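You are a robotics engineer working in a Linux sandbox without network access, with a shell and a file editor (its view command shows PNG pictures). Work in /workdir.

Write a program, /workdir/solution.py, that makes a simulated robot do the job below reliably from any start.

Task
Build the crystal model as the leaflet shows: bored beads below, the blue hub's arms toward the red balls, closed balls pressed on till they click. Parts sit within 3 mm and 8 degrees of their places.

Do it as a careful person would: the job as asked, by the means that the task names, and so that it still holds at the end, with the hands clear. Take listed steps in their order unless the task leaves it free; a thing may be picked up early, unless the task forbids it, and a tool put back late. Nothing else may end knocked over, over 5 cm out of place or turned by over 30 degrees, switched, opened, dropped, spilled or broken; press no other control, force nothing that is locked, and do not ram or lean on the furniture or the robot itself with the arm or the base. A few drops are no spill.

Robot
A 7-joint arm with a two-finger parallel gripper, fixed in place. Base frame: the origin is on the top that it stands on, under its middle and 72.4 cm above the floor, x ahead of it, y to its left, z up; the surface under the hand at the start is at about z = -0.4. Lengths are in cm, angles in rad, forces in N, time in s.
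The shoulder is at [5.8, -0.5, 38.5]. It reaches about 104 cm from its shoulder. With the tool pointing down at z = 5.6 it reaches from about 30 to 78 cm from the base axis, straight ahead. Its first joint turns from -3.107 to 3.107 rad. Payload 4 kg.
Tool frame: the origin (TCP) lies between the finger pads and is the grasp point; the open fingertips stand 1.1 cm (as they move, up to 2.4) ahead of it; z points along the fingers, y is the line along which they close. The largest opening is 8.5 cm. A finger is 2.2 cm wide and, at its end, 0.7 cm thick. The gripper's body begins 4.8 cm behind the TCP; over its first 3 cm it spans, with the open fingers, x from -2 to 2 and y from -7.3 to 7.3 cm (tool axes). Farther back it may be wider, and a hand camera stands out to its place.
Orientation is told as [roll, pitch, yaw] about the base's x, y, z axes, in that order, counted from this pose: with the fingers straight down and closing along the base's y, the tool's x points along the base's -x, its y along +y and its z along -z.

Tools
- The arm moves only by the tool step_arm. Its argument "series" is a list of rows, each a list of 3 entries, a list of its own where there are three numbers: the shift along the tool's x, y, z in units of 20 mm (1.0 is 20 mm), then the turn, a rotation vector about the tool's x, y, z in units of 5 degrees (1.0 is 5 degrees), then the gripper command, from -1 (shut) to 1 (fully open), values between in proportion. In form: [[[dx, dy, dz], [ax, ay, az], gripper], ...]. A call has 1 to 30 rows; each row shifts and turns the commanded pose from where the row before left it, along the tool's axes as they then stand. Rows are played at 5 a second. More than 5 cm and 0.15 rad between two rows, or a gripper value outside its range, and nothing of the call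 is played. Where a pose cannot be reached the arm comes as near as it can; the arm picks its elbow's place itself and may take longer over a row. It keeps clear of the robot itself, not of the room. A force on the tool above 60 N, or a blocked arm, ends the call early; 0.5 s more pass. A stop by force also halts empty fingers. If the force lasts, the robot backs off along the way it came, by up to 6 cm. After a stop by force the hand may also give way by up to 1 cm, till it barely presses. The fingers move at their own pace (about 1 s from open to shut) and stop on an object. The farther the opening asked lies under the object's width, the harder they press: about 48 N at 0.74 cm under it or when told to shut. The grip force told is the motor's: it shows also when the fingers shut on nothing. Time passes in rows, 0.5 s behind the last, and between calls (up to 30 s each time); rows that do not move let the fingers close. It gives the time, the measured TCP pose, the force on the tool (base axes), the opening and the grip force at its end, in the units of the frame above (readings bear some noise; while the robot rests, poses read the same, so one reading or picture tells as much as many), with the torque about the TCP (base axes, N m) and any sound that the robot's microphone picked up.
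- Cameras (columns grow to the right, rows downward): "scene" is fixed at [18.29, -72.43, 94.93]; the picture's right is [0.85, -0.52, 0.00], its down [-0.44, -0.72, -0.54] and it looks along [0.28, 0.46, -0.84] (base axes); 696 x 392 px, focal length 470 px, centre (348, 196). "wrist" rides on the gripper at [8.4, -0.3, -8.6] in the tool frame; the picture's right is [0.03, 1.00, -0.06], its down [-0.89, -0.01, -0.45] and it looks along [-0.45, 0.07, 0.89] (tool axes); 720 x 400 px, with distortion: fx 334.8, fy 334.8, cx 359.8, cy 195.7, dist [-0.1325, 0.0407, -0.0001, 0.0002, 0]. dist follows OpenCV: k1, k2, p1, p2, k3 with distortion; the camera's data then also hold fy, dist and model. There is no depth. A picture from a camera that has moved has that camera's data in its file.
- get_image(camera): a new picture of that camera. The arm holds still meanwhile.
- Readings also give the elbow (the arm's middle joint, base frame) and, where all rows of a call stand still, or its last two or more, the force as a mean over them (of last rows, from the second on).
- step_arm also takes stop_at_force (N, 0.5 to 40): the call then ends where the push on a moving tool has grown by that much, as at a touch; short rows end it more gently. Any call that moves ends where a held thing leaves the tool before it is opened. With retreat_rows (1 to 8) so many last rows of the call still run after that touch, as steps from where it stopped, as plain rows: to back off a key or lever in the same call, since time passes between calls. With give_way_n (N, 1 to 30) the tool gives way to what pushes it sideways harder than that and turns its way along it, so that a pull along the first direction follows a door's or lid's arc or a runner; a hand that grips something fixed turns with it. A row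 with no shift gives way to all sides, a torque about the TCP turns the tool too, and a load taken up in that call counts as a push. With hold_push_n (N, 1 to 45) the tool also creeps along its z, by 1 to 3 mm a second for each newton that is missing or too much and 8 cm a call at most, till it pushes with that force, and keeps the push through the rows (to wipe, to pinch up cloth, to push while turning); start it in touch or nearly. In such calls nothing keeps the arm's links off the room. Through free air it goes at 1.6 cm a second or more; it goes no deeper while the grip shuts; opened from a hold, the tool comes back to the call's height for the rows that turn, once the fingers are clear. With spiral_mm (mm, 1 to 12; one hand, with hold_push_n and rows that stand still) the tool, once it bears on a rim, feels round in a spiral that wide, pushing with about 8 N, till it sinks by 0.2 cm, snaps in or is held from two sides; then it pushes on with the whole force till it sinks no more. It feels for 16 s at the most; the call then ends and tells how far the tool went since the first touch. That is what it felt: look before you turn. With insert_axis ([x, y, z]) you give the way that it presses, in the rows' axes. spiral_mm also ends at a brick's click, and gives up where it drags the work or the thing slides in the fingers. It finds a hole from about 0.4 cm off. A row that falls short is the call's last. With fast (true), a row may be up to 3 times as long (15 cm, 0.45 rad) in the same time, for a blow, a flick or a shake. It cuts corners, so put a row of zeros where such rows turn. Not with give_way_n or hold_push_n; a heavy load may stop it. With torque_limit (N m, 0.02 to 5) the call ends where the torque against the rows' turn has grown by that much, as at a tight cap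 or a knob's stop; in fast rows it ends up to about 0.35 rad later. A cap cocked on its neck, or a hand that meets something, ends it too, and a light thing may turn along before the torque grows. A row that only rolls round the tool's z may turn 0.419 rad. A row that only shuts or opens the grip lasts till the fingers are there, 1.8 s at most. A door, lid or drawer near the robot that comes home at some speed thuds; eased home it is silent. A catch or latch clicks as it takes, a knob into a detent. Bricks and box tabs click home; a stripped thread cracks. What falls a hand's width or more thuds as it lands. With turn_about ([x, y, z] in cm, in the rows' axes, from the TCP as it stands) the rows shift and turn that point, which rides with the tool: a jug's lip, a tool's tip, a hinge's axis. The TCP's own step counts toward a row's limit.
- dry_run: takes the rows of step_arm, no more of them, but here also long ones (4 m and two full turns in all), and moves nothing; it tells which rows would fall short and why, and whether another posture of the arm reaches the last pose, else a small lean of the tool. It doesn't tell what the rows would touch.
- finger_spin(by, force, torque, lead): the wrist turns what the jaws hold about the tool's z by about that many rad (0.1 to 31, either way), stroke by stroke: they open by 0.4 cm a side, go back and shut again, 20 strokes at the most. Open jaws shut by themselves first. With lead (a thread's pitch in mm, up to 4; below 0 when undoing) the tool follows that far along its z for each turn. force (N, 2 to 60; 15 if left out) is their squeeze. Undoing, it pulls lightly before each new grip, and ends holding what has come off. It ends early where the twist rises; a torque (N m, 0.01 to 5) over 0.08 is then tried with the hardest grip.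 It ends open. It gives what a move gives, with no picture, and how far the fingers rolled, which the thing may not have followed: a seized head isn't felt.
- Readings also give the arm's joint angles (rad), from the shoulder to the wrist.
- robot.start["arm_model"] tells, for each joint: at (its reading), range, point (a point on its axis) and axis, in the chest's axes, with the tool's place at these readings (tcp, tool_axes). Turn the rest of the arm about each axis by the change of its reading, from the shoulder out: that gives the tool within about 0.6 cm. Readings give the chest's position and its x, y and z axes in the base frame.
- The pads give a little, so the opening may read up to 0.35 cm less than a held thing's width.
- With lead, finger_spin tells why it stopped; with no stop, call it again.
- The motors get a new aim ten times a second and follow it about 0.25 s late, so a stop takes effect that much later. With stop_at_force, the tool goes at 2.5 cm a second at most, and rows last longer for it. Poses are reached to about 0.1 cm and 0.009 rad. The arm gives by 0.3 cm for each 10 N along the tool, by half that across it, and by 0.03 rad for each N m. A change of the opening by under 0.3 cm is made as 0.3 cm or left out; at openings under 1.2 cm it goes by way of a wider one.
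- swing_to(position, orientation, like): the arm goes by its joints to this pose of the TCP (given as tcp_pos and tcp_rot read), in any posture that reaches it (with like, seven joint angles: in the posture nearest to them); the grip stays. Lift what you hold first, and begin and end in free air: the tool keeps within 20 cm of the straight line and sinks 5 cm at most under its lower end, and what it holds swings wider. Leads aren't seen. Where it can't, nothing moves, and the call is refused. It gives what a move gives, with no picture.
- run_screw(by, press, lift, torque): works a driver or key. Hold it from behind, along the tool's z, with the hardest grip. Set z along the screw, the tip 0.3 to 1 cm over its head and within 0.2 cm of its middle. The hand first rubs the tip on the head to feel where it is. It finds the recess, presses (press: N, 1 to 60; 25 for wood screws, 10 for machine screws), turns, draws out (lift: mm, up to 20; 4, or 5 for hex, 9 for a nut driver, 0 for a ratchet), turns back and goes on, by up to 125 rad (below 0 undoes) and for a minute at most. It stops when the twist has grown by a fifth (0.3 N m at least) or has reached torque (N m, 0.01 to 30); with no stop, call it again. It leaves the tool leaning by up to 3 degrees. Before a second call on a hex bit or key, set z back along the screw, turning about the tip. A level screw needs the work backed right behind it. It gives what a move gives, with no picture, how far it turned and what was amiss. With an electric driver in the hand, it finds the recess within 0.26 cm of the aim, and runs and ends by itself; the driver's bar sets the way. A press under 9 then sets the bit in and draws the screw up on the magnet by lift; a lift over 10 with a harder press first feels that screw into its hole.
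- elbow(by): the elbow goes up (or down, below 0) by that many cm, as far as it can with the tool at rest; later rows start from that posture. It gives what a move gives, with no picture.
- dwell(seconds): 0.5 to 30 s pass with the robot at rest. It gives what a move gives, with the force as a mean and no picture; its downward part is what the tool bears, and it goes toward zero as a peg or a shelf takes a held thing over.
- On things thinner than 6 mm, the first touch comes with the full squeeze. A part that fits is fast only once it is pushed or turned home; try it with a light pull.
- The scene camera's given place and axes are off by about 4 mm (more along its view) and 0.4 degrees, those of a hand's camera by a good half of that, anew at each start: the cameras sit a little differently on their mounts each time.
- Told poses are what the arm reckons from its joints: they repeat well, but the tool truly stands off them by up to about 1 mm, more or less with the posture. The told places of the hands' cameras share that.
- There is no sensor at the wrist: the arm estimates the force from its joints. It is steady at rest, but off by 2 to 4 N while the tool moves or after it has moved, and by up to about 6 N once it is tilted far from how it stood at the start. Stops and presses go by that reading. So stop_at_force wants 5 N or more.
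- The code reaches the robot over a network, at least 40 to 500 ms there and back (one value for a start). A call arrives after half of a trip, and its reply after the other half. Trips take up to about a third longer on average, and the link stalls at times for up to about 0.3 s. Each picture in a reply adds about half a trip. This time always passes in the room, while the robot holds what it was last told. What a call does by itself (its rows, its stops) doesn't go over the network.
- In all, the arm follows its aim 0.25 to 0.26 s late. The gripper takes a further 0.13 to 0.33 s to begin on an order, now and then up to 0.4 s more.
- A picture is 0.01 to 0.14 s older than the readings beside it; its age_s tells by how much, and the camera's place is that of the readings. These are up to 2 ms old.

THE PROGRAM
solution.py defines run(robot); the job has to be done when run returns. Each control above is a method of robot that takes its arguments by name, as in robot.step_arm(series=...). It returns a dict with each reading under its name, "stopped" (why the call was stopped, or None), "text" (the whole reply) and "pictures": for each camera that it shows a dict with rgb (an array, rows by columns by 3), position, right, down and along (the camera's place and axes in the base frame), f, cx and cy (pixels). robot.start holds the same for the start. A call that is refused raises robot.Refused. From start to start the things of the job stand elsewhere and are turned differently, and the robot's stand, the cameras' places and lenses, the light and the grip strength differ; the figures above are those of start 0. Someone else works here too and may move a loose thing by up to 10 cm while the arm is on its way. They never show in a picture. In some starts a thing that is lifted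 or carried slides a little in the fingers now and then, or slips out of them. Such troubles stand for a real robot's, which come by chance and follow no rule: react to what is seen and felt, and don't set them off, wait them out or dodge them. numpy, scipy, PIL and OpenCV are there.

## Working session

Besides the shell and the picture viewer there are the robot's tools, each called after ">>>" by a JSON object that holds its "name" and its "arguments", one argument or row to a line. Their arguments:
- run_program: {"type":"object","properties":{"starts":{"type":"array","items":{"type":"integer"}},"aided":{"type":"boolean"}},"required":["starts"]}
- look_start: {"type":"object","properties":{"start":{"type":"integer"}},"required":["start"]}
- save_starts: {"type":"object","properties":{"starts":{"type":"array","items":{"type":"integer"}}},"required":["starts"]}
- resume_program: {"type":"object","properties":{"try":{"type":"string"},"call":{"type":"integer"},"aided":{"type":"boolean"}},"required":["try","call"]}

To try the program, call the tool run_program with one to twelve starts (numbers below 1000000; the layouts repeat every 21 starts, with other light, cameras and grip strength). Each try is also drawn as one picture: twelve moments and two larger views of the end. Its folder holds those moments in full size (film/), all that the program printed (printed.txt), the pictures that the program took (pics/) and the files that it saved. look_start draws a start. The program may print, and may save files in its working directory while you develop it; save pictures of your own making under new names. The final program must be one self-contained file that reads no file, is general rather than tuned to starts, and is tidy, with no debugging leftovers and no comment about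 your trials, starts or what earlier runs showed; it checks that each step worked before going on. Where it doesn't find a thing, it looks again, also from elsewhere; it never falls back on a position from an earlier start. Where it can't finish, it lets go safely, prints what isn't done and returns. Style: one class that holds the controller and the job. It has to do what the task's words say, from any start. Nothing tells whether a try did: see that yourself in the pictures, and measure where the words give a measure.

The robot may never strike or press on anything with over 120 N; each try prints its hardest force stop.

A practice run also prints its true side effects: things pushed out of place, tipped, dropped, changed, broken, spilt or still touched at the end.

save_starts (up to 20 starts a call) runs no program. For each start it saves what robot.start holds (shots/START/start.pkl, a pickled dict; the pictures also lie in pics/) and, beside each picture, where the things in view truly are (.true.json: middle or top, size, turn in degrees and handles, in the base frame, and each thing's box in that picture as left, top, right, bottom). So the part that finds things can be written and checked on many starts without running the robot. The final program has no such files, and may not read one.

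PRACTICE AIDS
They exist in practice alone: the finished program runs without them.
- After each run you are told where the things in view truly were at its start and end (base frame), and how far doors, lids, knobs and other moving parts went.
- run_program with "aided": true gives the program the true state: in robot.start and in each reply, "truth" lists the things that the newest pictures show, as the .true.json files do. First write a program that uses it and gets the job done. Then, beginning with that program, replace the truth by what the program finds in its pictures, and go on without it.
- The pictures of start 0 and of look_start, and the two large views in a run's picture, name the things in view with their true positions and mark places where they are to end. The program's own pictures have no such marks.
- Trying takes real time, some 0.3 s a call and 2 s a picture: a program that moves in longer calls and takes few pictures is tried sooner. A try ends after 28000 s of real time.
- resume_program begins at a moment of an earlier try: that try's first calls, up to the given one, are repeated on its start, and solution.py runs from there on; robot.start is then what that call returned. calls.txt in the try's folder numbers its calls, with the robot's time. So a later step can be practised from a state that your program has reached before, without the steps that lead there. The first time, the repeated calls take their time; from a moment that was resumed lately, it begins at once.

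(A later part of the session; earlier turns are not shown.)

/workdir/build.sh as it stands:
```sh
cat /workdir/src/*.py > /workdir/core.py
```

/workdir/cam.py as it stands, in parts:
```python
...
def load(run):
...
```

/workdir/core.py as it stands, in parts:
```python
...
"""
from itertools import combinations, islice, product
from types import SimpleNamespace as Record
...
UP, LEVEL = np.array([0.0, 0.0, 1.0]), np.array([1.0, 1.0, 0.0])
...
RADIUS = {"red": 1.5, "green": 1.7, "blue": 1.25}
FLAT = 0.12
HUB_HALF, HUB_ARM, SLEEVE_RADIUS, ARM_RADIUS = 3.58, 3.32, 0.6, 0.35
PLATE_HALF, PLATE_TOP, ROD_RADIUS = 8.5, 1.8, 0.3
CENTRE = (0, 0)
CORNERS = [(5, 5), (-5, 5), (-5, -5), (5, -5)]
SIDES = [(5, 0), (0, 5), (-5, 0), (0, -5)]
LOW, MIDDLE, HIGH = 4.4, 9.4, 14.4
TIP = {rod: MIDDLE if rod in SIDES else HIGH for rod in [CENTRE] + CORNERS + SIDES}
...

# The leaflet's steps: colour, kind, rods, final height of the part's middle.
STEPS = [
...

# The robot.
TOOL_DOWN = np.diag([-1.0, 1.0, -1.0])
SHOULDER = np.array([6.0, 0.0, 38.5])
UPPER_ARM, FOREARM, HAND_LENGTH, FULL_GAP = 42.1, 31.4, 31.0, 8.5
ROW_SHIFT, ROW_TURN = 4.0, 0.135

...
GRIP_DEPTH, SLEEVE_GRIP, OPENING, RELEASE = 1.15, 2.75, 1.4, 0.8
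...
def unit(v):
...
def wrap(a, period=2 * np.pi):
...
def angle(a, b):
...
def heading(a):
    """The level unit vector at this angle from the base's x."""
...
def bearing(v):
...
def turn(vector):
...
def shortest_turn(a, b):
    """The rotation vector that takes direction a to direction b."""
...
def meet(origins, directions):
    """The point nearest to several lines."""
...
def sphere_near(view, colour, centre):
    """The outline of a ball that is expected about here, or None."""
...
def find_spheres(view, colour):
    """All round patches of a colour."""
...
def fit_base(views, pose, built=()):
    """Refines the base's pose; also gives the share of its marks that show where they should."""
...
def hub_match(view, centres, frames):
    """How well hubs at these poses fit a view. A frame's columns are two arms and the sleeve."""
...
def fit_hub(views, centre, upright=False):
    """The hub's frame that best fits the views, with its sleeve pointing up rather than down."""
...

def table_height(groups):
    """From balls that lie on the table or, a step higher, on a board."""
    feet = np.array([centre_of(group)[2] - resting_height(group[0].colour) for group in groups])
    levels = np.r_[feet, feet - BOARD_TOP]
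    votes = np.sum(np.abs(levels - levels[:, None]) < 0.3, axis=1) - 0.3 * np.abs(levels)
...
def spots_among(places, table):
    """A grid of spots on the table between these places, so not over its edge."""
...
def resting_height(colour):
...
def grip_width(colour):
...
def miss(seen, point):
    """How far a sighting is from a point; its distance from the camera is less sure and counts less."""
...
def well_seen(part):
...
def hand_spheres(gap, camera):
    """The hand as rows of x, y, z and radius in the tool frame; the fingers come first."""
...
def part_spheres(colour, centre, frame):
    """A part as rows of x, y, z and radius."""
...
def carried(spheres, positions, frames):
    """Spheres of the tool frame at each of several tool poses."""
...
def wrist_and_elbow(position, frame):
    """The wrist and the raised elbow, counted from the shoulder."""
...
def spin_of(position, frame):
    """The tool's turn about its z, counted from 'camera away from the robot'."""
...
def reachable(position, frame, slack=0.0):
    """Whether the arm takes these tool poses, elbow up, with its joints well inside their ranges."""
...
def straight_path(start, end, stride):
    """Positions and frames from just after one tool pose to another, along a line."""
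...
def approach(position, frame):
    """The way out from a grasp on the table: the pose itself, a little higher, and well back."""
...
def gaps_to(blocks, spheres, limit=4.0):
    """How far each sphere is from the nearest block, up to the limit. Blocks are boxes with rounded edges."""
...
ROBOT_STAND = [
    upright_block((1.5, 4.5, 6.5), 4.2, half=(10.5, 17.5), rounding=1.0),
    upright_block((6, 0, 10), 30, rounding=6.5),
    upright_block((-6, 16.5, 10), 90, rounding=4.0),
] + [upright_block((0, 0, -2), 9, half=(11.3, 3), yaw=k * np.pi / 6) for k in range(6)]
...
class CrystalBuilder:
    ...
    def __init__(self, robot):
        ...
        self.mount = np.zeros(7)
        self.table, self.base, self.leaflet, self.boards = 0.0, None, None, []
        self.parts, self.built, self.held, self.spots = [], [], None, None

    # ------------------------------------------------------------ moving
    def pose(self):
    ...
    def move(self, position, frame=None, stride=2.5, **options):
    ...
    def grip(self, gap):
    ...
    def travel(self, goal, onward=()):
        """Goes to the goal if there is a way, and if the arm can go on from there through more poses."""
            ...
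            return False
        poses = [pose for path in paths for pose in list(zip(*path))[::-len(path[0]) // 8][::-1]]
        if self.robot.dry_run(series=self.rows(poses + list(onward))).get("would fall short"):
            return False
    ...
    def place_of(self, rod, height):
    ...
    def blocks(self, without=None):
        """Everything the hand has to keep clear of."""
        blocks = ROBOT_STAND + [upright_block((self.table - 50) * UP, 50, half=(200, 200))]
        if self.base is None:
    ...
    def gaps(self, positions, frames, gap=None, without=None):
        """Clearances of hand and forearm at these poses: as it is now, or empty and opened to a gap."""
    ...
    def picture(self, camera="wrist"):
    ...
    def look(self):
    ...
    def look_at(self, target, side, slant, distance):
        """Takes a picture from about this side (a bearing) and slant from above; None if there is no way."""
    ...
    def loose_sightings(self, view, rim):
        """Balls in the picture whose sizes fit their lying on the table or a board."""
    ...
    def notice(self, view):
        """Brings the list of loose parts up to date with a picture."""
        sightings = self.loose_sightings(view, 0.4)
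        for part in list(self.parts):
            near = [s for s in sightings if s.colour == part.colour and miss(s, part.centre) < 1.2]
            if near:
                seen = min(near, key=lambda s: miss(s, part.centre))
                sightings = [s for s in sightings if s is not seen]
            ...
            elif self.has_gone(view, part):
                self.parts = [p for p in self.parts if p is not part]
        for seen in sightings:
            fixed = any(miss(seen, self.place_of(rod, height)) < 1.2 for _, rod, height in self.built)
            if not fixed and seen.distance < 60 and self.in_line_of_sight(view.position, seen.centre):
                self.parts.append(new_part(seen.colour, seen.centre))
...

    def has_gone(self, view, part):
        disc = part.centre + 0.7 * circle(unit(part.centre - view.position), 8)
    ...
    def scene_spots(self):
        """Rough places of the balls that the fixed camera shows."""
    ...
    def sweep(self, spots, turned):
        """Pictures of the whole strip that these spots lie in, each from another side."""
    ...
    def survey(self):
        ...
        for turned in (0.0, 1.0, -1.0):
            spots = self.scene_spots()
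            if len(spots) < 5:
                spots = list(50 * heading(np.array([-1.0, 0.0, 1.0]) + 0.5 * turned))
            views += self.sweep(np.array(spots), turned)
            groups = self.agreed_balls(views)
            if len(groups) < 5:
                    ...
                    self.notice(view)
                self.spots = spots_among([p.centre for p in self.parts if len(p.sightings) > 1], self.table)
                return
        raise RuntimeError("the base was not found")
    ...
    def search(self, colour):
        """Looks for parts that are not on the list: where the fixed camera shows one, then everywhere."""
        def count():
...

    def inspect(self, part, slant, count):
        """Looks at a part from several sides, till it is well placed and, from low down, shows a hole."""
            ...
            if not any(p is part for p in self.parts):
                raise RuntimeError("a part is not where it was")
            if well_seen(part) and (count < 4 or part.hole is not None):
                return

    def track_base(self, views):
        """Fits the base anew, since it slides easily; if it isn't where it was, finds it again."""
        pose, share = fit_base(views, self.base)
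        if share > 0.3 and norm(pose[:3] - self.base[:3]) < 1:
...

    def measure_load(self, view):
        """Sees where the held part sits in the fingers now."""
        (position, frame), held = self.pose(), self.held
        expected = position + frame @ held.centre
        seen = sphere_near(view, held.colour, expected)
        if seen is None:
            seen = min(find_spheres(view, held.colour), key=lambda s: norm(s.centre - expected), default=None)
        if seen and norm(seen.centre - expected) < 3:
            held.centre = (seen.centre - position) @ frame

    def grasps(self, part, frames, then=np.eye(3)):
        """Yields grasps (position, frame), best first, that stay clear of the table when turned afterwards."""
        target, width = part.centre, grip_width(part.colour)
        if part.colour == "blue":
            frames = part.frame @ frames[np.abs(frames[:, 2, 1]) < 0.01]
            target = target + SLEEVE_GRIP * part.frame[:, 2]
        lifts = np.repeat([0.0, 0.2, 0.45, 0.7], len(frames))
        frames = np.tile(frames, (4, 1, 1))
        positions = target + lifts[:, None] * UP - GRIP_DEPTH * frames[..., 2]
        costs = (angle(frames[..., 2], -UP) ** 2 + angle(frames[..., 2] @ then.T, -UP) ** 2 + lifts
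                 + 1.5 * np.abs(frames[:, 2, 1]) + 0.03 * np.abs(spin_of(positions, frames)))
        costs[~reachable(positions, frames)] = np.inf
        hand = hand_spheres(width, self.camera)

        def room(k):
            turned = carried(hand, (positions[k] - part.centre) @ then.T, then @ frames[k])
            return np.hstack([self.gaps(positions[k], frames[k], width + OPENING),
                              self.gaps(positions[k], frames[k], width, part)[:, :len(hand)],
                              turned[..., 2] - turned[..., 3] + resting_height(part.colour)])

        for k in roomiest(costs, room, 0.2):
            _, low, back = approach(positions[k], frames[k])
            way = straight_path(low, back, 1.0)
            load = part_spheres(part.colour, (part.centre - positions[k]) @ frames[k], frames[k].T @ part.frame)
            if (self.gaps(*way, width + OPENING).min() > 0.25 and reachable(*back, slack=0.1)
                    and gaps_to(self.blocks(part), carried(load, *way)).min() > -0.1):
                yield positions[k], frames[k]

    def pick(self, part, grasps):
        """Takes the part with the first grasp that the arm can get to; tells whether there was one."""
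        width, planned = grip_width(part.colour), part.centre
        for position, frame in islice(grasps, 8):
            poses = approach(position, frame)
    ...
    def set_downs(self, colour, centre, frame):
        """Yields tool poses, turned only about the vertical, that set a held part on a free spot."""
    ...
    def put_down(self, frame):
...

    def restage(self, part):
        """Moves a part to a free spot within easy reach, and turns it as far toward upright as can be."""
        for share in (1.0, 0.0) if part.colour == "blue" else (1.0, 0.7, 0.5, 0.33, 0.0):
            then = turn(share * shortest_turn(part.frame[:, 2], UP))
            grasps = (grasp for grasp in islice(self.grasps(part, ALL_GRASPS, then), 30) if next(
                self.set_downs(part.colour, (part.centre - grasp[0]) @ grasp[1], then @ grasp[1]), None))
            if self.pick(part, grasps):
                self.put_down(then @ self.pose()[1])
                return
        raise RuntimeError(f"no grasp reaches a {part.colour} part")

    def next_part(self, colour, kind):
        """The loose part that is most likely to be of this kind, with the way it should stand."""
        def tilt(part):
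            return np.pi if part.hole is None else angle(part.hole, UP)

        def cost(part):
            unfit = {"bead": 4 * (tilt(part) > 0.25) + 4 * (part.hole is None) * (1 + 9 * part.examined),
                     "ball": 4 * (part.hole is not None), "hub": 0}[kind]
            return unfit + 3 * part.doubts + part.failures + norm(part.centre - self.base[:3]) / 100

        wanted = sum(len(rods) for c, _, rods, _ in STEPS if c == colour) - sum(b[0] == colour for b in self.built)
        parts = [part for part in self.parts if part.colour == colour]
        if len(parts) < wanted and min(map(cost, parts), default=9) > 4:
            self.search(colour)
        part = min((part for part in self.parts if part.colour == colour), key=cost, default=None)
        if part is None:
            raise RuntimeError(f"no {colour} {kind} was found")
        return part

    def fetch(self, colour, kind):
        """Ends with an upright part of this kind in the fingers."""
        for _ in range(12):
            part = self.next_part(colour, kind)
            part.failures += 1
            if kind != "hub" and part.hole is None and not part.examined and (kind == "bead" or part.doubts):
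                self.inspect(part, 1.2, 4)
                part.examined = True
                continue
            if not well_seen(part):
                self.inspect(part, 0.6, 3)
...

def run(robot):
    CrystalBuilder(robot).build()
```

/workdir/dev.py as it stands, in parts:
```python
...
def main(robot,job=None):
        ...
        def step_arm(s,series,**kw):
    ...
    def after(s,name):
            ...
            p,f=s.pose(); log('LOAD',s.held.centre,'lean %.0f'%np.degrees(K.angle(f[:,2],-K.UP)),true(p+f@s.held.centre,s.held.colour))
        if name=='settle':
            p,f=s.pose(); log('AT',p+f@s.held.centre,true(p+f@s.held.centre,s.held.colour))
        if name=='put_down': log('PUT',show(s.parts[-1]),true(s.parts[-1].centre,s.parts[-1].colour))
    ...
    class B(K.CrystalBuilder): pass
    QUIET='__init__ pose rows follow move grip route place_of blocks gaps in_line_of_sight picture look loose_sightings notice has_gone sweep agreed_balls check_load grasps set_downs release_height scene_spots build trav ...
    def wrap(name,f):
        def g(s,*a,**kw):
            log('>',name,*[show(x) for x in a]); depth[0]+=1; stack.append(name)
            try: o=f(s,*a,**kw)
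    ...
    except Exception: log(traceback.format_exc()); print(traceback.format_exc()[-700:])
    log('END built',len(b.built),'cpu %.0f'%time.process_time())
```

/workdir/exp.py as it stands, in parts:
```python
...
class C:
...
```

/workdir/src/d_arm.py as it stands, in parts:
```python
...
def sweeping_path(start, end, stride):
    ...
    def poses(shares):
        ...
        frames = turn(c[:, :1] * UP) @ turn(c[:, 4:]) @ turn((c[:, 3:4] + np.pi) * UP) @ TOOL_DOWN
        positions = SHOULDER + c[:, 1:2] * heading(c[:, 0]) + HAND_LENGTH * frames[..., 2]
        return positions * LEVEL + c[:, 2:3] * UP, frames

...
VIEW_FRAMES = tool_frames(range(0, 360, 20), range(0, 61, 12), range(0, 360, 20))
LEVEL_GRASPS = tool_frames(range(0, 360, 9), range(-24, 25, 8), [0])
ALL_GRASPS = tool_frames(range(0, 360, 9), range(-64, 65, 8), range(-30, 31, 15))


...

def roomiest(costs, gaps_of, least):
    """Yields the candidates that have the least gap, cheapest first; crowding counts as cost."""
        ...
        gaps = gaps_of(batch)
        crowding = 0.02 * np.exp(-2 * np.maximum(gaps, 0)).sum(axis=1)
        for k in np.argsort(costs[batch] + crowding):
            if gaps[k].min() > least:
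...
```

```bash
cd /workdir && cp -r src src_v1 && python3 - <<'E'
import re
p='src/d_arm.py'; s=open(p).read()
s=s.replace('''        positions = SHOULDER + c[:, 1:2] * heading(c[:, 0]) + HAND_LENGTH * frames[..., 2]
''','''        arc = np.clip(abs(last[0] - first[0]), 0.01, 2.5)
        chord = np.sin(arc) / (np.sin(arc - shares * arc) / first[1] + np.sin(shares * arc) / last[1])
        radii = np.maximum(chord, min(first[1], last[1], 32))
        positions = SHOULDER + radii[:, None] * heading(c[:, 0]) + HAND_LENGTH * frames[..., 2]
''')
s=s.replace('''LEVEL_GRASPS = tool_frames(range(0, 360, 9), range(-24, 25, 8), [0])
ALL_GRASPS = tool_frames(range(0, 360, 9), range(-64, 65, 8), range(-30, 31, 15))
''','''STEEP_GRASPS = tool_frames(np.arange(0, 360, 7.5), (-8, 0, 8), [0])
LEVEL_GRASPS = tool_frames(np.arange(0, 360, 7.5), range(-16, 17, 8), [0])
ALL_GRASPS = tool_frames(np.arange(0, 360, 7.5), range(-64, 65, 8), range(-30, 31, 15))
''')
s=s.replace('''def roomiest(''','''def strip_of(spots):
    """The middle of the strip that the spots lie in, and its direction away from the robot."""
    middle = np.mean(spots, axis=0)
    along = np.linalg.svd((spots - middle) * LEVEL, full_matrices=False)[2][0]
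    return middle, along * np.sign(along @ middle)


def walls_round(spots):
    """Where walls may stand: past both ends of the strip, and on the robot's other side."""
    middle, along = strip_of(spots)
    back = np.cross(UP, along) * -np.sign(np.cross(UP, along) @ middle)
    faces = [(along, max(spots @ along) + 18), (-along, max(18 - min(spots @ along), 12)), (back, 22)]
    return [upright_block(way * (far + 50), 200, (50, 200), yaw=bearing(way)) for way, far in faces]


def roomiest(''')
s=s.replace('''        crowding = 0.02 * np.exp(-2 * np.maximum(gaps, 0)).sum(axis=1)
''','''        crowding = 0.02 * np.exp(-2 * np.maximum(gaps, 0)).sum(axis=1) - np.minimum(gaps.min(axis=1), 1)
''')
open(p,'w').write(s)
E
cat > t7.py <<'E'
from ds import *
# virtual walls against true part places, for all layouts
for s in list(range(17))+[38,18,19,20]:
    th={}
    for f in glob.glob(f'shots/{s}/pics/*.true.json'):
        for t in json.load(open(f))['things']: th[tuple(t['centre'])]=t
    P=np.array([c for c,t in th.items() if 'base' not in t['name']]); B=[c for c,t in th.items() if 'base' in t['name']][0]
    m,a=K.strip_of(P); b=np.cross(K.UP,a)*-np.sign(np.cross(K.UP,a)@m)
    st=pickle.load(open(f'shots/{s}/start.pkl','rb'))
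    print(s,len(P),'dir %.0f'%np.degrees(K.bearing(a)),'along %.0f %.0f'%(min(P@a),max(P@a)),'back %.0f %.0f mid %.0f'%(min(P@b),max(P@b),m@b),'base',np.array([B@a,B@b]),'tcp',np.array([st['tcp_pos']@a,st['tcp_pos']@b]),[(t['name'],t['tilt']) for t in th.values() if t['tilt']>3])
E
sh build.sh; python3 t7.py
```

```text
0 15 dir 0 along 7 96 back -40 -13 mid -27 base [ 48.51 -31.  ] tcp [ 42.13 -25.85] [('green bead', 90)]
1 15 dir -8 along 4 83 back -38 -12 mid -27 base [ 40.48 -23.05] tcp [ 46.28 -22.88] [('green ball', 102)]
2 15 dir -10 along -5 77 back -41 -14 mid -30 base [ 36.55 -25.1 ] tcp [ 39.34 -41.61] [('red ball', 61), ('red ball', 124)]
3 15 dir 93 along -9 72 back -44 -17 mid -33 base [ 27.1  -28.03] tcp [ 25.54 -47.99] [('red ball', 102)]
4 15 dir 15 along 9 93 back -40 -14 mid -28 base [ 52.64 -32.76] tcp [53.81 -7.78] [('green bead', 90)]
5 15 dir -6 along 7 91 back -34 -8 mid -21 base [ 47.79 -18.77] tcp [ 46.63 -27.97] []
6 15 dir 12 along -1 84 back -41 -14 mid -29 base [ 44.52 -24.37] tcp [ 15.54 -49.44] [('green bead', 126)]
7 15 dir 36 along -13 66 back -40 -13 mid -27 base [ 27.71 -28.28] tcp [ 13.59 -48.55] []
8 15 dir 40 along -16 73 back -42 -17 mid -30 base [ 28.86 -33.59] tcp [ 49.31 -24.13] [('green bead', 108), ('green ball', 145)]
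9 15 dir -16 along 11 95 back -31 -5 mid -21 base [ 54.66 -12.94] tcp [53.23 10.95] []
10 15 dir -12 along 5 92 back -36 -11 mid -25 base [ 49.25 -26.58] tcp [ 29.88 -41.26] []
11 15 dir 9 along -2 82 back -46 -17 mid -32 base [ 40.58 -29.21] tcp [ 21.3  -37.39] [('green bead', 72)]
12 15 dir 47 along -10 68 back -40 -9 mid -26 base [ 36.77 -18.22] tcp [ 31.1  -43.13] []
13 15 dir 21 along 0 76 back -44 -15 mid -29 base [ 43.44 -34.49] tcp [42.79 16.85] [('red ball', 71)]
14 15 dir 41 along 14 87 back -44 -15 mid -30 base [ 44.28 -29.93] tcp [ 24.39 -56.37] [('blue hub', 61)]
15 15 dir 12 along 9 91 back -40 -15 mid -26 base [ 49.21 -32.82] tcp [53.99 -6.53] []
16 14 dir 0 along 2 78 back -40 -13 mid -28 base [ 35.95 -23.68] tcp [ 30.01 -45.28] []
38 15 dir 88 along -2 79 back -43 -15 mid -33 base [ 35.79 -26.75] tcp [ 41.15 -35.55] [('red ball', 71)]
18 15 dir 51 along -21 65 back -38 -14 mid -25 base [ 20.35 -33.07] tcp [ -0.72 -54.33] []
19 15 dir 14 along 12 81 back -34 -7 mid -25 base [ 45.32 -18.96] tcp [ 38.83 -41.11] []
20 15 dir 12 along -4 80 back -41 -17 mid -31 base [ 35.55 -31.11] tcp [ 28.77 -33.68] []
```

```bash
cd /workdir && python3 - <<'E'
p='src/e_builder.py'; s=open(p).read()
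def rep(a,b,count=1):
    global s
    assert s.count(a)>=1,a
    s=s.replace(a,b,count)
rep('''        self.table, self.base, self.leaflet, self.boards = 0.0, None, None, []
        self.parts, self.built, self.held, self.spots = [], [], None, None
''','''        self.table, self.base, self.leaflet, self.boards, self.walls = 0.0, None, None, [], []
        self.parts, self.built, self.held, self.spots = [], [], None, None
''')
rep('''        poses = [pose for path in paths for pose in list(zip(*path))[::-len(path[0]) // 8][::-1]]
''','''        droop = (SHOULDER + wrist_and_elbow(*self.aim)[1] - self.reading["elbow"])[2]
        if droop > 2.5:
            self.reading = self.robot.elbow(by=float(droop))
        poses = [pose for path in paths for pose in list(zip(*path))[::-len(path[0]) // 8][::-1]]
''')
rep('''        blocks = ROBOT_STAND + [upright''','''        blocks = ROBOT_STAND + self.walls + [upright''')
# notice
rep('''        sightings = self.loose_sightings(view, 0.4)
        for part in list(self.parts):
''','''        sightings = self.loose_sightings(view, 0.4)
        unmatched = [(colour, self.place_of(rod, height)) for colour, _, rod, height in PLACES if height == LOW]
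        unmatched += [(colour, self.place_of(rod, height)) for colour, rod, height in self.built]
        for part in list(self.parts):
''')
rep('''                self.parts = [p for p in self.parts if p is not part]
        for seen in sightings:
            fixed = any(miss(seen, self.place_of(rod, height)) < 1.2 for _, rod, height in self.built)
            if not fixed and seen.distance < 60 and''','''                self.forget(part)
            else:
                unmatched.append((part.colour, part.centre))
        for seen in sightings:
            known = any(colour == seen.colour and norm(np.cross(centre - seen.centre, seen.ray)) < 1.2
                        for colour, centre in unmatched)
            if not known and seen.distance < 60 and''')
rep('''    def has_gone(''','''    def forget(self, part):
        self.parts = [other for other in self.parts if other is not part]

    def has_gone(''')
rep('''        middle = np.mean(spots, axis=0)
        along = np.linalg.svd((spots - middle) * LEVEL)[2][0]
        along = along * np.sign(along @ middle)
''','''        middle, along = strip_of(spots)
''')
rep('''            spots = self.scene_spots()
            if len(spots) < 5:
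                spots = list(50 * heading(np.array([-1.0, 0.0, 1.0]) + 0.5 * turned))
            views += self.sweep(np.array(spots), turned)
''','''            spots = np.array(self.scene_spots())
            if len(spots) < 5:
                spots = 50 * heading(np.array([-1.0, 0.0, 1.0]) + 0.5 * turned)
            else:
                self.walls = walls_round(spots)
            views += self.sweep(spots, turned)
''')
rep('''                self.spots = spots_among([p.centre for p in self.parts if len(p.sightings) > 1], self.table)
''','''                places = np.array([part.centre for part in self.parts if len(part.sightings) > 1])
                self.spots, self.walls = spots_among(places, self.table), walls_round(places)
''')
i=s.index('    def inspect('); j=s.index('    def track_base(')
s=s[:i]+'''    def inspect(self, part, for_hole=False):
        """Looks at a part from several sides, till it is well placed and, from low down, shows a hole."""
        side = bearing(part.centre - SHOULDER)
        for turned in (0.9, -0.9, -2.4, 2.4):
            self.look_at(part.centre, side + turned, 1.2 if for_hole else 0.6, 21)
            if not any(other is part for other in self.parts):
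                raise RuntimeError("a part is not where it was")
            if well_seen(part) and (part.hole is not None or not for_hole):
                break
        part.examined |= for_hole
        if not well_seen(part):
            self.forget(part)
            raise RuntimeError("a part does not show well enough")

'''+s[j:]
rep('''fit_base(views, self.base)''','''fit_base(views, self.base, self.built)''')
i=s.index('    def measure_load('); j=s.index('    def pick(')
s=s[:i]+'''    def measure_load(self, view):
        """Sees where the held part sits in the fingers now."""
        (position, frame), held = self.pose(), self.held
        expected = position + frame @ held.centre
        seen = sphere_near(view, held.colour, expected)
        if seen is None:
            seen = min(find_spheres(view, held.colour), key=lambda s: norm(s.centre - expected), default=None)
        if seen is None or norm(seen.centre - expected) > 3:
            return
        if held.colour == "blue":
            sleeve = frame @ held.frame[:, 2]
            slide = (meet(np.array([expected, seen.centre]), np.array([sleeve, seen.ray])) - expected) @ sleeve
            held.centre = held.centre + (abs(slide) > 0.4) * slide * held.frame[:, 2]
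        else:
            held.centre = (seen.centre - position) @ frame

    def grasps(self, part, frames, then=np.eye(3)):
        """Yields grasps (position, frame), best first, that stay clear of the table when turned afterwards."""
        target, width, off_flats = part.centre, grip_width(part.colour), np.zeros(len(frames))
        if part.colour == "blue":
            frames = frames[np.abs(frames[:, 2, 1]) < 0.01]
            off_flats = np.abs(wrap(bearing(frames[..., 1]) - SLEEVE_FLAT, np.pi / 4))
            frames, target = part.frame @ frames, target + SLEEVE_GRIP * part.frame[:, 2]
        lifts = np.repeat([0.0, 0.2, 0.45, 0.7], len(frames))
        frames = np.tile(frames, (4, 1, 1))
        positions = target + lifts[:, None] * UP - GRIP_DEPTH * frames[..., 2]
        costs = (angle(frames[..., 2], -UP) ** 2 + angle(frames[..., 2] @ then.T, -UP) ** 2 + 2 * lifts
                 + np.tile(off_flats, 4) + 1.5 * np.abs(frames[:, 2, 1]) + 0.03 * np.abs(spin_of(positions, frames)))
        hand = hand_spheres(width, self.camera)
        lowest = np.min((then @ frames)[:, 2] @ hand[:, :3].T - hand[:, 3], axis=1)
        lowest += (positions - part.centre) @ then[2] + resting_height(part.colour)
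        costs[~reachable(positions, frames) | (lowest < 0.2)] = np.inf

        def room(k):
            return np.hstack([self.gaps(positions[k], frames[k], width + OPENING),
                              self.gaps(positions[k], frames[k], width, part)[:, :len(hand)]])

        for k in roomiest(costs, room, 0.2):
            _, low, back = approach(positions[k], frames[k])
            way, others = straight_path(low, back, 1.0), self.blocks(part)
            load = part_spheres(part.colour, (part.centre - positions[k]) @ frames[k], frames[k].T @ part.frame)
            at_rest = gaps_to(others, carried(load, positions[k], frames[k])).min()
            if (self.gaps(*way, width + OPENING).min() > 0.25 and reachable(*back, slack=0.1)
                    and gaps_to(others, carried(load, *way)).min() > min(at_rest, 0) - 0.1):
                yield positions[k], frames[k]

'''+s[j:]
rep('''        width, planned = grip_width(part.colour), part.centre
''','''        width, planned, blank = grip_width(part.colour), part.centre, part.hole is None
''')
rep('''            raise RuntimeError("a part is not where it was")
        (position, _), (low''','''            raise RuntimeError("a part is not where it was")
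        if blank and part.hole is not None:
            raise RuntimeError("a part does not lie as it seemed to")
        (position, _), (low''')
rep('''        self.parts = [p for p in self.parts if p is not part]
        self.held = new''','''        self.forget(part)
        self.held = new''')
i=s.index('    def restage('); j=s.index('def run(robot)')
s=s[:i]+'''    def restage(self, part):
        """Moves a part to a free spot within easy reach, turned toward upright; tells whether it could."""
        if next(self.grasps(part, ALL_GRASPS), None) is None:
            return False
        needed = shortest_turn(part.frame[:, 2], UP)
        turns = [norm(needed)] + [a for a in (1.9, 1.55, 1.2, 0.85) if a < norm(needed) and part.colour != "blue"]
        for amount in turns + [0.0] * (turns[0] > 0):
            then = turn(amount * unit(needed))
            grasps = (grasp for grasp in islice(self.grasps(part, ALL_GRASPS, then), 30) if next(
                self.set_downs(part.colour, (part.centre - grasp[0]) @ grasp[1], then @ grasp[1]), None))
            if self.pick(part, grasps):
                self.put_down(then @ self.pose()[1])
                return True
        return False

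    def make_room(self, part):
        """Moves away a neighbour of a part that no grasp reaches."""
        self.inspect(part)
        for other in sorted(self.parts, key=lambda p: norm(p.centre - part.centre))[1:4]:
            if norm(other.centre - part.centre) < 16:
                self.inspect(other)
                other.frame = self.stance(other, "hub" if other.colour == "blue" else "bead")
                if self.restage(other):
                    return
        raise RuntimeError(f"no grasp reaches a {part.colour} part")

    def next_part(self, colour, kind):
        """The loose part that is most likely to be of this kind."""
        def cost(part):
            if kind == "bead":
                unfit = 8 + 90 * part.examined if part.hole is None else 4 * (angle(part.hole, UP) > 0.25)
            else:
                unfit = 4 * (part.hole is not None)
            return (unfit + 5 * part.doubts + part.failures + (len(part.sightings) < 2)
                    + norm(part.centre - self.base[:3]) / 100)

        wanted = sum(place[0] == colour for place in PLACES[len(self.built):])
        parts = [part for part in self.parts if part.colour == colour]
        if min(map(cost, parts), default=99) > (4 if len(parts) < wanted else 90):
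            self.search(colour)
        part = min((part for part in self.parts if part.colour == colour), key=cost, default=None)
        if part is None or cost(part) > 90:
            for part in self.parts:
                part.examined = False
            raise RuntimeError(f"no {colour} {kind} was found")
        return part

    def stance(self, part, kind):
        """The part's frame; its z has to point up for the part to go on a rod."""
        if kind == "hub":
            frame = fit_hub(part.views, part.centre)
            return fit_hub(part.views, part.centre, upright=True) if frame[2, 2] > 0.95 else frame
        if part.hole is not None:
            if kind == "bead" and angle(part.hole, UP) < 0.25:
                return np.eye(3)
            part.doubts = 0
            return turn(shortest_turn(UP, -part.hole))
        if part.frame[2, 2] < 0.93:
            return part.frame
        if part.doubts:
            # It didn't go on and shows no hole, so the hole is askew underneath: roll it over to see.
            return turn(1.9 * heading(bearing(part.centre - SHOULDER) - np.pi / 2))
        return np.eye(3)

    def fetch(self, colour, kind, frames):
        """Ends with an upright part of this kind in the fingers, held with one of these tool frames."""
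        part = None
        for _ in range(20):
            part = part or self.next_part(colour, kind)
            if kind != "hub" and part.hole is None and not part.examined and (kind == "bead" or part.doubts):
                self.inspect(part, for_hole=True)
            elif not well_seen(part):
                self.inspect(part)
            if kind == "bead" and part.hole is None:
                part = None
                continue
            part.failures += 1
            part.frame = self.stance(part, kind)
            if part.frame[2, 2] > 0.999 and self.pick(part, self.grasps(part, frames)):
                return
            if self.restage(part):
                part = None
            else:
                self.make_room(part)
        raise RuntimeError(f"no {colour} {kind} could be stood upright")

    # ------------------------------------------------------------ building

    def hover(self, place, frames, offset, openings):
        """Brings a point of the tool high over a place, with the frame that fits best between the rods."""
        positions = place - frames @ offset
        top = (self.base[2] + HIGH + 3 + (resting_height(self.held.colour) if self.held else 2) - place[2]) * UP
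        costs = 0.03 * np.abs(spin_of(positions, frames) - spin_of(*self.aim))
        costs[~(reachable(positions, frames) & reachable(positions + top, frames))] = np.inf

        def room(k):
            return np.min([self.gaps(positions[k] + z * UP, frames[k], gap)
                           for z, gap in product((0, 0.5, 2, 4, 6), openings)], axis=0)

        for k in islice(roomiest(costs, room, 0.15), 12):
            if self.travel((positions[k] + top, frames[k]), [(positions[k], frames[k])]):
                view = self.look()
                self.track_base([view])
                return frames[k], view
        raise RuntimeError("the hand does not fit over the rod")

    def settle(self, position, frame, offset):
        """Moves till the point at this offset from the TCP stands just where it should."""
        for _ in range(4):
            self.move(position, frame)
            actual, facing = self.pose()
            if norm((actual - position + (facing - frame) @ offset)[:2]) < 0.05:
                return

    def rise(self):
        """Straight up out of the model; ends early if something holds on."""
        height = max(self.aim[0][2], self.base[2] + HIGH + (9 if self.held else 6))
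        return self.move(self.aim[0] * LEVEL + height * UP)

    def thread(self, kind, rod, height):
        """Slides the held part down its rod, feeling about for the hole if need be."""
        held, width = self.held, grip_width(self.held.colour)
        if kind == "bead":
            # A bead is let go where the rod's tip comes near the palm; it slides the rest of the way.
            height = TIP[rod] - held.centre[2] - 4.5
        yaws = self.base[3] + np.radians(np.arange(0, 360, 90 if kind == "hub" else 3))
        frame, view = self.hover(self.place_of(rod, height), turn(yaws[:, None] * UP) @ held.frame.T,
                                 held.centre, (width, width + RELEASE))
        self.measure_load(view)
        if kind == "hub":
            position, facing = self.pose()
            frame = turn(-np.clip(self.hub_error(view, position + facing @ held.centre), -0.1, 0.1) * UP) @ frame
        touch, ahead = TIP[rod] + resting_height(held.colour), unit(frame[:, 0] * LEVEL)
        for nudge in np.array([0 * ahead, 0 * ahead, ahead, -ahead, frame[:, 1], -frame[:, 1]]) * 0.2:
            foot = self.place_of(rod, 0) + nudge - frame @ held.centre
            self.settle(foot + (touch + 0.5) * UP, frame, held.centre)
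            self.move(foot + (touch - 1.1) * UP, frame, stride=0.2, stop_at_force=6)
            self.measure_load(self.picture())
            if self.load_height() < touch - 0.7:
                foot = foot * LEVEL + (self.base[2] - frame[2] @ held.centre) * UP
                any(self.move(foot + height * UP, frame, stop_at_force=7) for _ in range(1 if kind == "ball" else 3))
                return
            self.move(self.aim[0] + (touch + 1 - self.load_height()) * UP)
            self.measure_load(self.picture())
        held.doubts += 1
        raise RuntimeError(f"a {held.colour} {kind} does not go on its rod")

    def load_height(self):
        position, frame = self.pose()
        return position[2] + frame[2] @ self.held.centre - self.base[2]

    def press(self):
        """Pushes straight down, harder and harder, till the ball clicks or the fingers slide; then eases off."""
        first = self.pose()[0]
        for _ in range(10):
            force = np.array(self.reading["ft_force"], float)
            if self.clicked or force[2] > 51 or self.pose()[0][2] < first[2] - 0.7:
                break
            self.move(self.aim[0] + 0.02 * force * LEVEL - min(0.5, (57 - force[2]) / 35) * UP)
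        for _ in range(3):
            force = np.array(self.reading["ft_force"], float)
            if force[2] > 7:
                self.move(self.aim[0] + force * [0.02, 0.02, 0.033])

    def press_with_fingertips(self, colour, rod, height):
        """Clicks home a ball that sits loosely on its rod."""
        frames = turn(np.radians(np.arange(0, 360, 15))[:, None] * UP) @ TOOL_DOWN
        frame, _ = self.hover(self.place_of(rod, height + RADIUS[colour] + 0.8), frames, SHUT_TIPS, (0.0,))
        self.grip(0.0)
        top = self.place_of(rod, height + RADIUS[colour]) - frame @ SHUT_TIPS
        self.settle(top + UP, frame, SHUT_TIPS)
        self.move(top - 0.2 * UP, stride=0.2, stop_at_force=6)
        self.press()
        self.rise()
        if not self.clicked:
            raise RuntimeError(f"a {colour} ball does not click")

    def hub_error(self, view, centre):
        """By how much the hub's arms point past the red balls."""
        return wrap(bearing(fit_hub([view], centre, upright=True)[:, 0]) - self.base[3], np.pi / 2)

    def true_up_hub(self):
        """Turns the hub by its sleeve till its arms point at the side rods."""
        for _ in range(4):
            view = self.view_of_seated("blue", CENTRE, MIDDLE)
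            if view is None:
                raise RuntimeError("the hub does not show in its place")
            error = self.hub_error(view, self.place_of(CENTRE, MIDDLE))
            if abs(error) < np.radians(3.5):
                return
            yaws = self.base[3] + error + SLEEVE_FLAT + np.arange(8) * np.pi / 4
            opening, offset = grip_width("blue") + OPENING, GRIP_DEPTH * UP
            frame, _ = self.hover(self.place_of(CENTRE, MIDDLE + SLEEVE_GRIP), turn(yaws[:, None] * UP) @ TOOL_DOWN,
                                  offset, (opening,))
            position = self.place_of(CENTRE, MIDDLE + SLEEVE_GRIP) - frame @ offset
            self.grip(opening)
            self.settle(position + 4 * UP, frame, offset)
            if self.move(position, stop_at_force=7):
                self.grip(grip_width("blue") - 0.2)
                self.move(position, turn(-error * UP) @ frame)
                self.grip(opening)
            self.rise()

    def view_of_seated(self, colour, rod, height):
        """A picture that shows this part in its place, from here or from another side; or None."""
        place = self.place_of(rod, height)
        view = self.look()
        for turned in (0.4, -0.4, 2.0, -2.0, 2.75):
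            if view and shows_seated(view, colour, place):
                return view
            view = self.look_at(place, self.base[3] + np.arctan2(rod[1], rod[0]) + turned, 0.7, 24)
        return view if view and shows_seated(view, colour, place) else None

    def put_on(self, colour, kind, rod, height):
        """Fetches one part and leaves it on its rod."""
        self.fetch(colour, kind, STEEP_GRASPS if rod in SIDES else LEVEL_GRASPS)
        self.clicked = False
        self.thread(kind, rod, height)
        if kind == "ball":
            self.press()
        self.held = None
        self.grip(grip_width(colour) + RELEASE)
        self.rise()

    def recover(self):
        """After a failed step: sets down what is held."""
        if self.held:
            self.put_down(self.aim[1])

    def persist(self, step, *arguments):
        """Tries a step till it works, and passes its trouble on if it keeps failing."""
        for left in reversed(range(10)):
            try:
                self.recover()
                return step(*arguments)
            except (RuntimeError, self.robot.Refused):
                if not left:
                    raise

    def add(self, colour, kind, rod, height):
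        """Puts a part in its place and sees that it is there; one that slipped may have landed there, too."""
        try:
            self.put_on(colour, kind, rod, height)
        except RuntimeError:
            if self.held or norm((self.aim[0] - self.place_of(rod, 0)) * LEVEL) > 3:
                raise
        self.built.append((colour, rod, height))
        if not self.persist(self.view_of_seated, colour, rod, height):
            self.built.pop()
            raise RuntimeError(f"a {colour} {kind} did not stay in its place")

    def faults(self):
        """Looks the finished model over and lists what is amiss."""
        faults = []
        for colour, kind, rod, height in PLACES:
            view = self.view_of_seated(colour, rod, height)
            if view is None:
                faults.append(f"the {colour} {kind} on the rod at {rod} does not show in its place")
            elif kind == "hub" and abs(self.hub_error(view, self.place_of(rod, height))) > np.radians(8):
                faults.append("the hub's arms do not point at the red balls")
        return faults

    def build(self):
        try:
            self.persist(self.survey)
            for colour, kind, rod, height in PLACES:
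                if (rod, height) in ((SIDES[0], MIDDLE), (CENTRE, HIGH)):
                    self.persist(self.true_up_hub)
                self.persist(self.add, colour, kind, rod, height)
                if kind == "ball" and not self.clicked:
                    self.persist(self.press_with_fingertips, colour, rod, height)
            self.look_at(self.place_of(CENTRE, MIDDLE), bearing(-self.base[:3]), 0.5, 32)
            faults = self.persist(self.faults)
        except (RuntimeError, self.robot.Refused) as trouble:
            faults = [str(trouble)] + [f"no {colour} {kind} on the rod at {rod}"
                                       for colour, kind, rod, _ in PLACES[len(self.built):]]
        self.withdraw()
        print("Not done: " + "; ".join(faults) if faults else "The model is built.")

    def withdraw(self):
        """Sets down what is still held and leaves the hand open, high above the table."""
        with suppress(RuntimeError, self.robot.Refused):
            self.persist(self.recover)
            self.travel((self.aim[0] * LEVEL + max(self.aim[0][2], self.table + 30) * UP, self.aim[1]))
            self.grip(FULL_GAP)


'''+s[j:]
open(p,'w').write(s)

p='src/a_head.py'; s=open(p).read()
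i=s.index("# The leaflet's steps"); j=s.index('# The robot.')
s=s[:i]+'''# The leaflet's steps: colour, kind, rod, final height of the part's middle.
PLACES = [(colour, kind, rod, height) for colour, kind, rods, height in [
    ("red", "bead", [CENTRE], LOW),
    ("green", "bead", CORNERS, LOW),
    ("blue", "hub", [CENTRE], MIDDLE),
    ("red", "ball", SIDES, MIDDLE),
    ("red", "ball", [CENTRE], HIGH),
    ("green", "ball", CORNERS, HIGH),
] for rod in rods]

'''+s[j:]
s=s.replace('from itertools','from contextlib import suppress\nfrom itertools')
s=s.replace('HUB_HALF, HUB_ARM, SLEEVE_RADIUS, ARM_RADIUS = 3.58, 3.32, 0.6, 0.35\n','HUB_HALF, HUB_ARM, ARM_RADIUS = 3.58, 3.32, 0.35\nSLEEVE_RADIUS, SLEEVE_FLAT = 0.6, np.pi / 8\n')
s=s.replace('ROW_SHIFT, ROW_TURN','SHUT_TIPS = np.array([0.0, 0.0, 2.4])\nROW_SHIFT, ROW_TURN')
open(p,'w').write(s)

p='src/c_find.py'; s=open(p).read()
s=s.replace('''


def table_height(''','''

def shows_seated(view, colour, place):
    """Whether the picture shows a part of this colour at this place on a rod."""
    if colour == "blue":
        return hub_match(view, place, fit_hub([view], place, upright=True)[None])[0] > 2
    seen = sphere_near(view, colour, place)
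    return seen is not None and seen.rim > 0.3 and miss(seen, place) < 0.35


def table_height(''')
open(p,'w').write(s)

p='dev.py'; s=open(p).read()
s=s.replace("scene_spots build travel recover'","scene_spots build travel recover forget load_height persist rise put_on'")
s=s.replace("""        if name=='settle':
""","""        if name=='hub_error': log('HUB',[(t['yaw'],t['tilt']) for t in r.truth or [] if 'hub' in t['name'] or 'base' in t['name']])
        if name=='settle' and s.held:
""")
open(p,'w').write(s)
E
sh build.sh; python3 -c "import core"; python3 -m pyflakes core.py 2>&1 | head
```

```text
python3.13: No module named pyflakes
```

```bash
cd /workdir && cat > ed.py <<'E'
class Ed:
    def __init__(s,p): s.p='src/'+p; s.s=open(s.p).read()
    def __enter__(s): return s
    def __exit__(s,t,*a):
        if t is None: open(s.p,'w').write(s.s)
    def __call__(s,a,b):
        assert s.s.count(a)==1,(s.s.count(a),a); s.s=s.s.replace(a,b)
    def between(s,a,b,new):
        i=s.s.index(a); j=s.s.index(b,i); s.s=s.s[:i]+new+s.s[j:]
E
python3 - <<'E'
from ed import Ed
with Ed('e_builder.py') as r:
    r('''            self.measure_load(self.picture())
            if self.load_height() < touch - 0.7:
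''','''            felt = self.load_height()
            self.measure_load(self.picture())
            if self.clicked or max(felt, self.load_height()) < touch - 0.7:
''')
    r.between('    def rise(','    def thread(','''    def rise(self):
        """Straight up out of the model."""
        self.move(self.aim[0] * LEVEL + max(self.aim[0][2], self.base[2] + HIGH + 6) * UP)

''')
    r('''            self.held = None
            raise RuntimeError("the part slipped out of the fingers")''','''            opening, self.held = grip_width(self.held.colour) + RELEASE, None
            self.grip(opening)
            raise RuntimeError("a part slipped out of the fingers")''')
    r('''        self.grip(0.0)
        if abs(''','''        self.grip(width - SQUEEZE)
        if abs(''')
    r('''        self.mount = np.zeros(7)
''','''        self.mount, self.view = np.zeros(7), None
''')
    r('''            self.reading = self.robot.step_arm(series=self.rows(chunk), **options)
''','''            self.reading, self.view = self.robot.step_arm(series=self.rows(chunk), **options), None
''')
    r('''        view = self.picture()
        if self.base is not None:
            self.notice(view)
        return view
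''','''        self.view = self.picture()
        if self.base is not None:
            self.notice(self.view)
        return self.view
''')
    r('''        view = self.look()
        for turned in (0.4''','''        view = self.view or self.look()
        for turned in (0.4''')
    r('''        for turned in (0.9, -0.9, -2.4, 2.4):
            self.look_at(part.centre, side + turned, 1.2 if for_hole else 0.6, 21)
''','''        around = [(turned, 1.25 if for_hole else 0.6) for turned in (0.9, -0.9, -2.4, 2.4)]
        for turned, slant in [(0.0, 0.5)] * for_hole + around:
            self.look_at(part.centre, side + turned, slant, 21)
''')
    r('''            if kind != "hub" and part.hole is None and not part.examined and (kind == "bead" or part.doubts):
                self.inspect(part, for_hole=True)
            elif not well_seen(part):
                self.inspect(part)
''','''            if not well_seen(part):
                self.inspect(part)
            if kind != "hub" and part.hole is None and not part.examined and (kind == "bead" or part.doubts):
                self.inspect(part, for_hole=True)
''')
    r('''            self.travel((self.aim[0] * LEVEL + max(self.aim[0][2], self.table + 30) * UP, self.aim[1]))
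            self.grip(FULL_GAP)
''','''            if self.travel((self.aim[0] * LEVEL + max(self.aim[0][2], self.table + 30) * UP, self.aim[1])):
                self.grip(FULL_GAP)
''')
with Ed('a_head.py') as r:
    r('''# Grasps: how far ahead of the TCP a part sits, how high on the hub's sleeve, how much wider the fingers open.
GRIP_DEPTH, SLEEVE_GRIP, OPENING, RELEASE = 1.15, 2.75, 1.4, 0.8
''','''# How far ahead of the TCP a part is held, and how high above the hub's middle.
GRIP_DEPTH, SLEEVE_GRIP = 1.15, 2.75
# How far the fingers stand off a part's width to take it, to hold it and to let it go on a rod.
OPENING, SQUEEZE, RELEASE = 1.4, 1.2, 0.8
''')
E
python3 - <<'E'
p='/workdir/dev.py'; s=open(p).read()
s=s.replace("""    log('END built'""","""    log('CLOCK',b.reading['clock'])
    log('END built'""")
open(p,'w').write(s)
E
cat > sm.sh <<'E'
#!/bin/sh
# summary of a run's log
grep -E "^ *(PUT|PRINT|END|> restage|> search|> make_room|> press_with|> inspect.*True|Trace|\w*Error|HUB)|^ {0,3}!!|heard': '[^s]|STOP.*(blocked|left|above|slip)|elbow" runs/$1/log.txt | sed 's/^ *//' | cut -c1-${2:-150}
E
sed -i "s/log('>',name,\*\[show(x) for x in a\])/log('>',name,*[show(x) for x in a+tuple(kw.values())])/" dev.py; sh build.sh; python3 -c "import core"
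```

```text
(no output)
```

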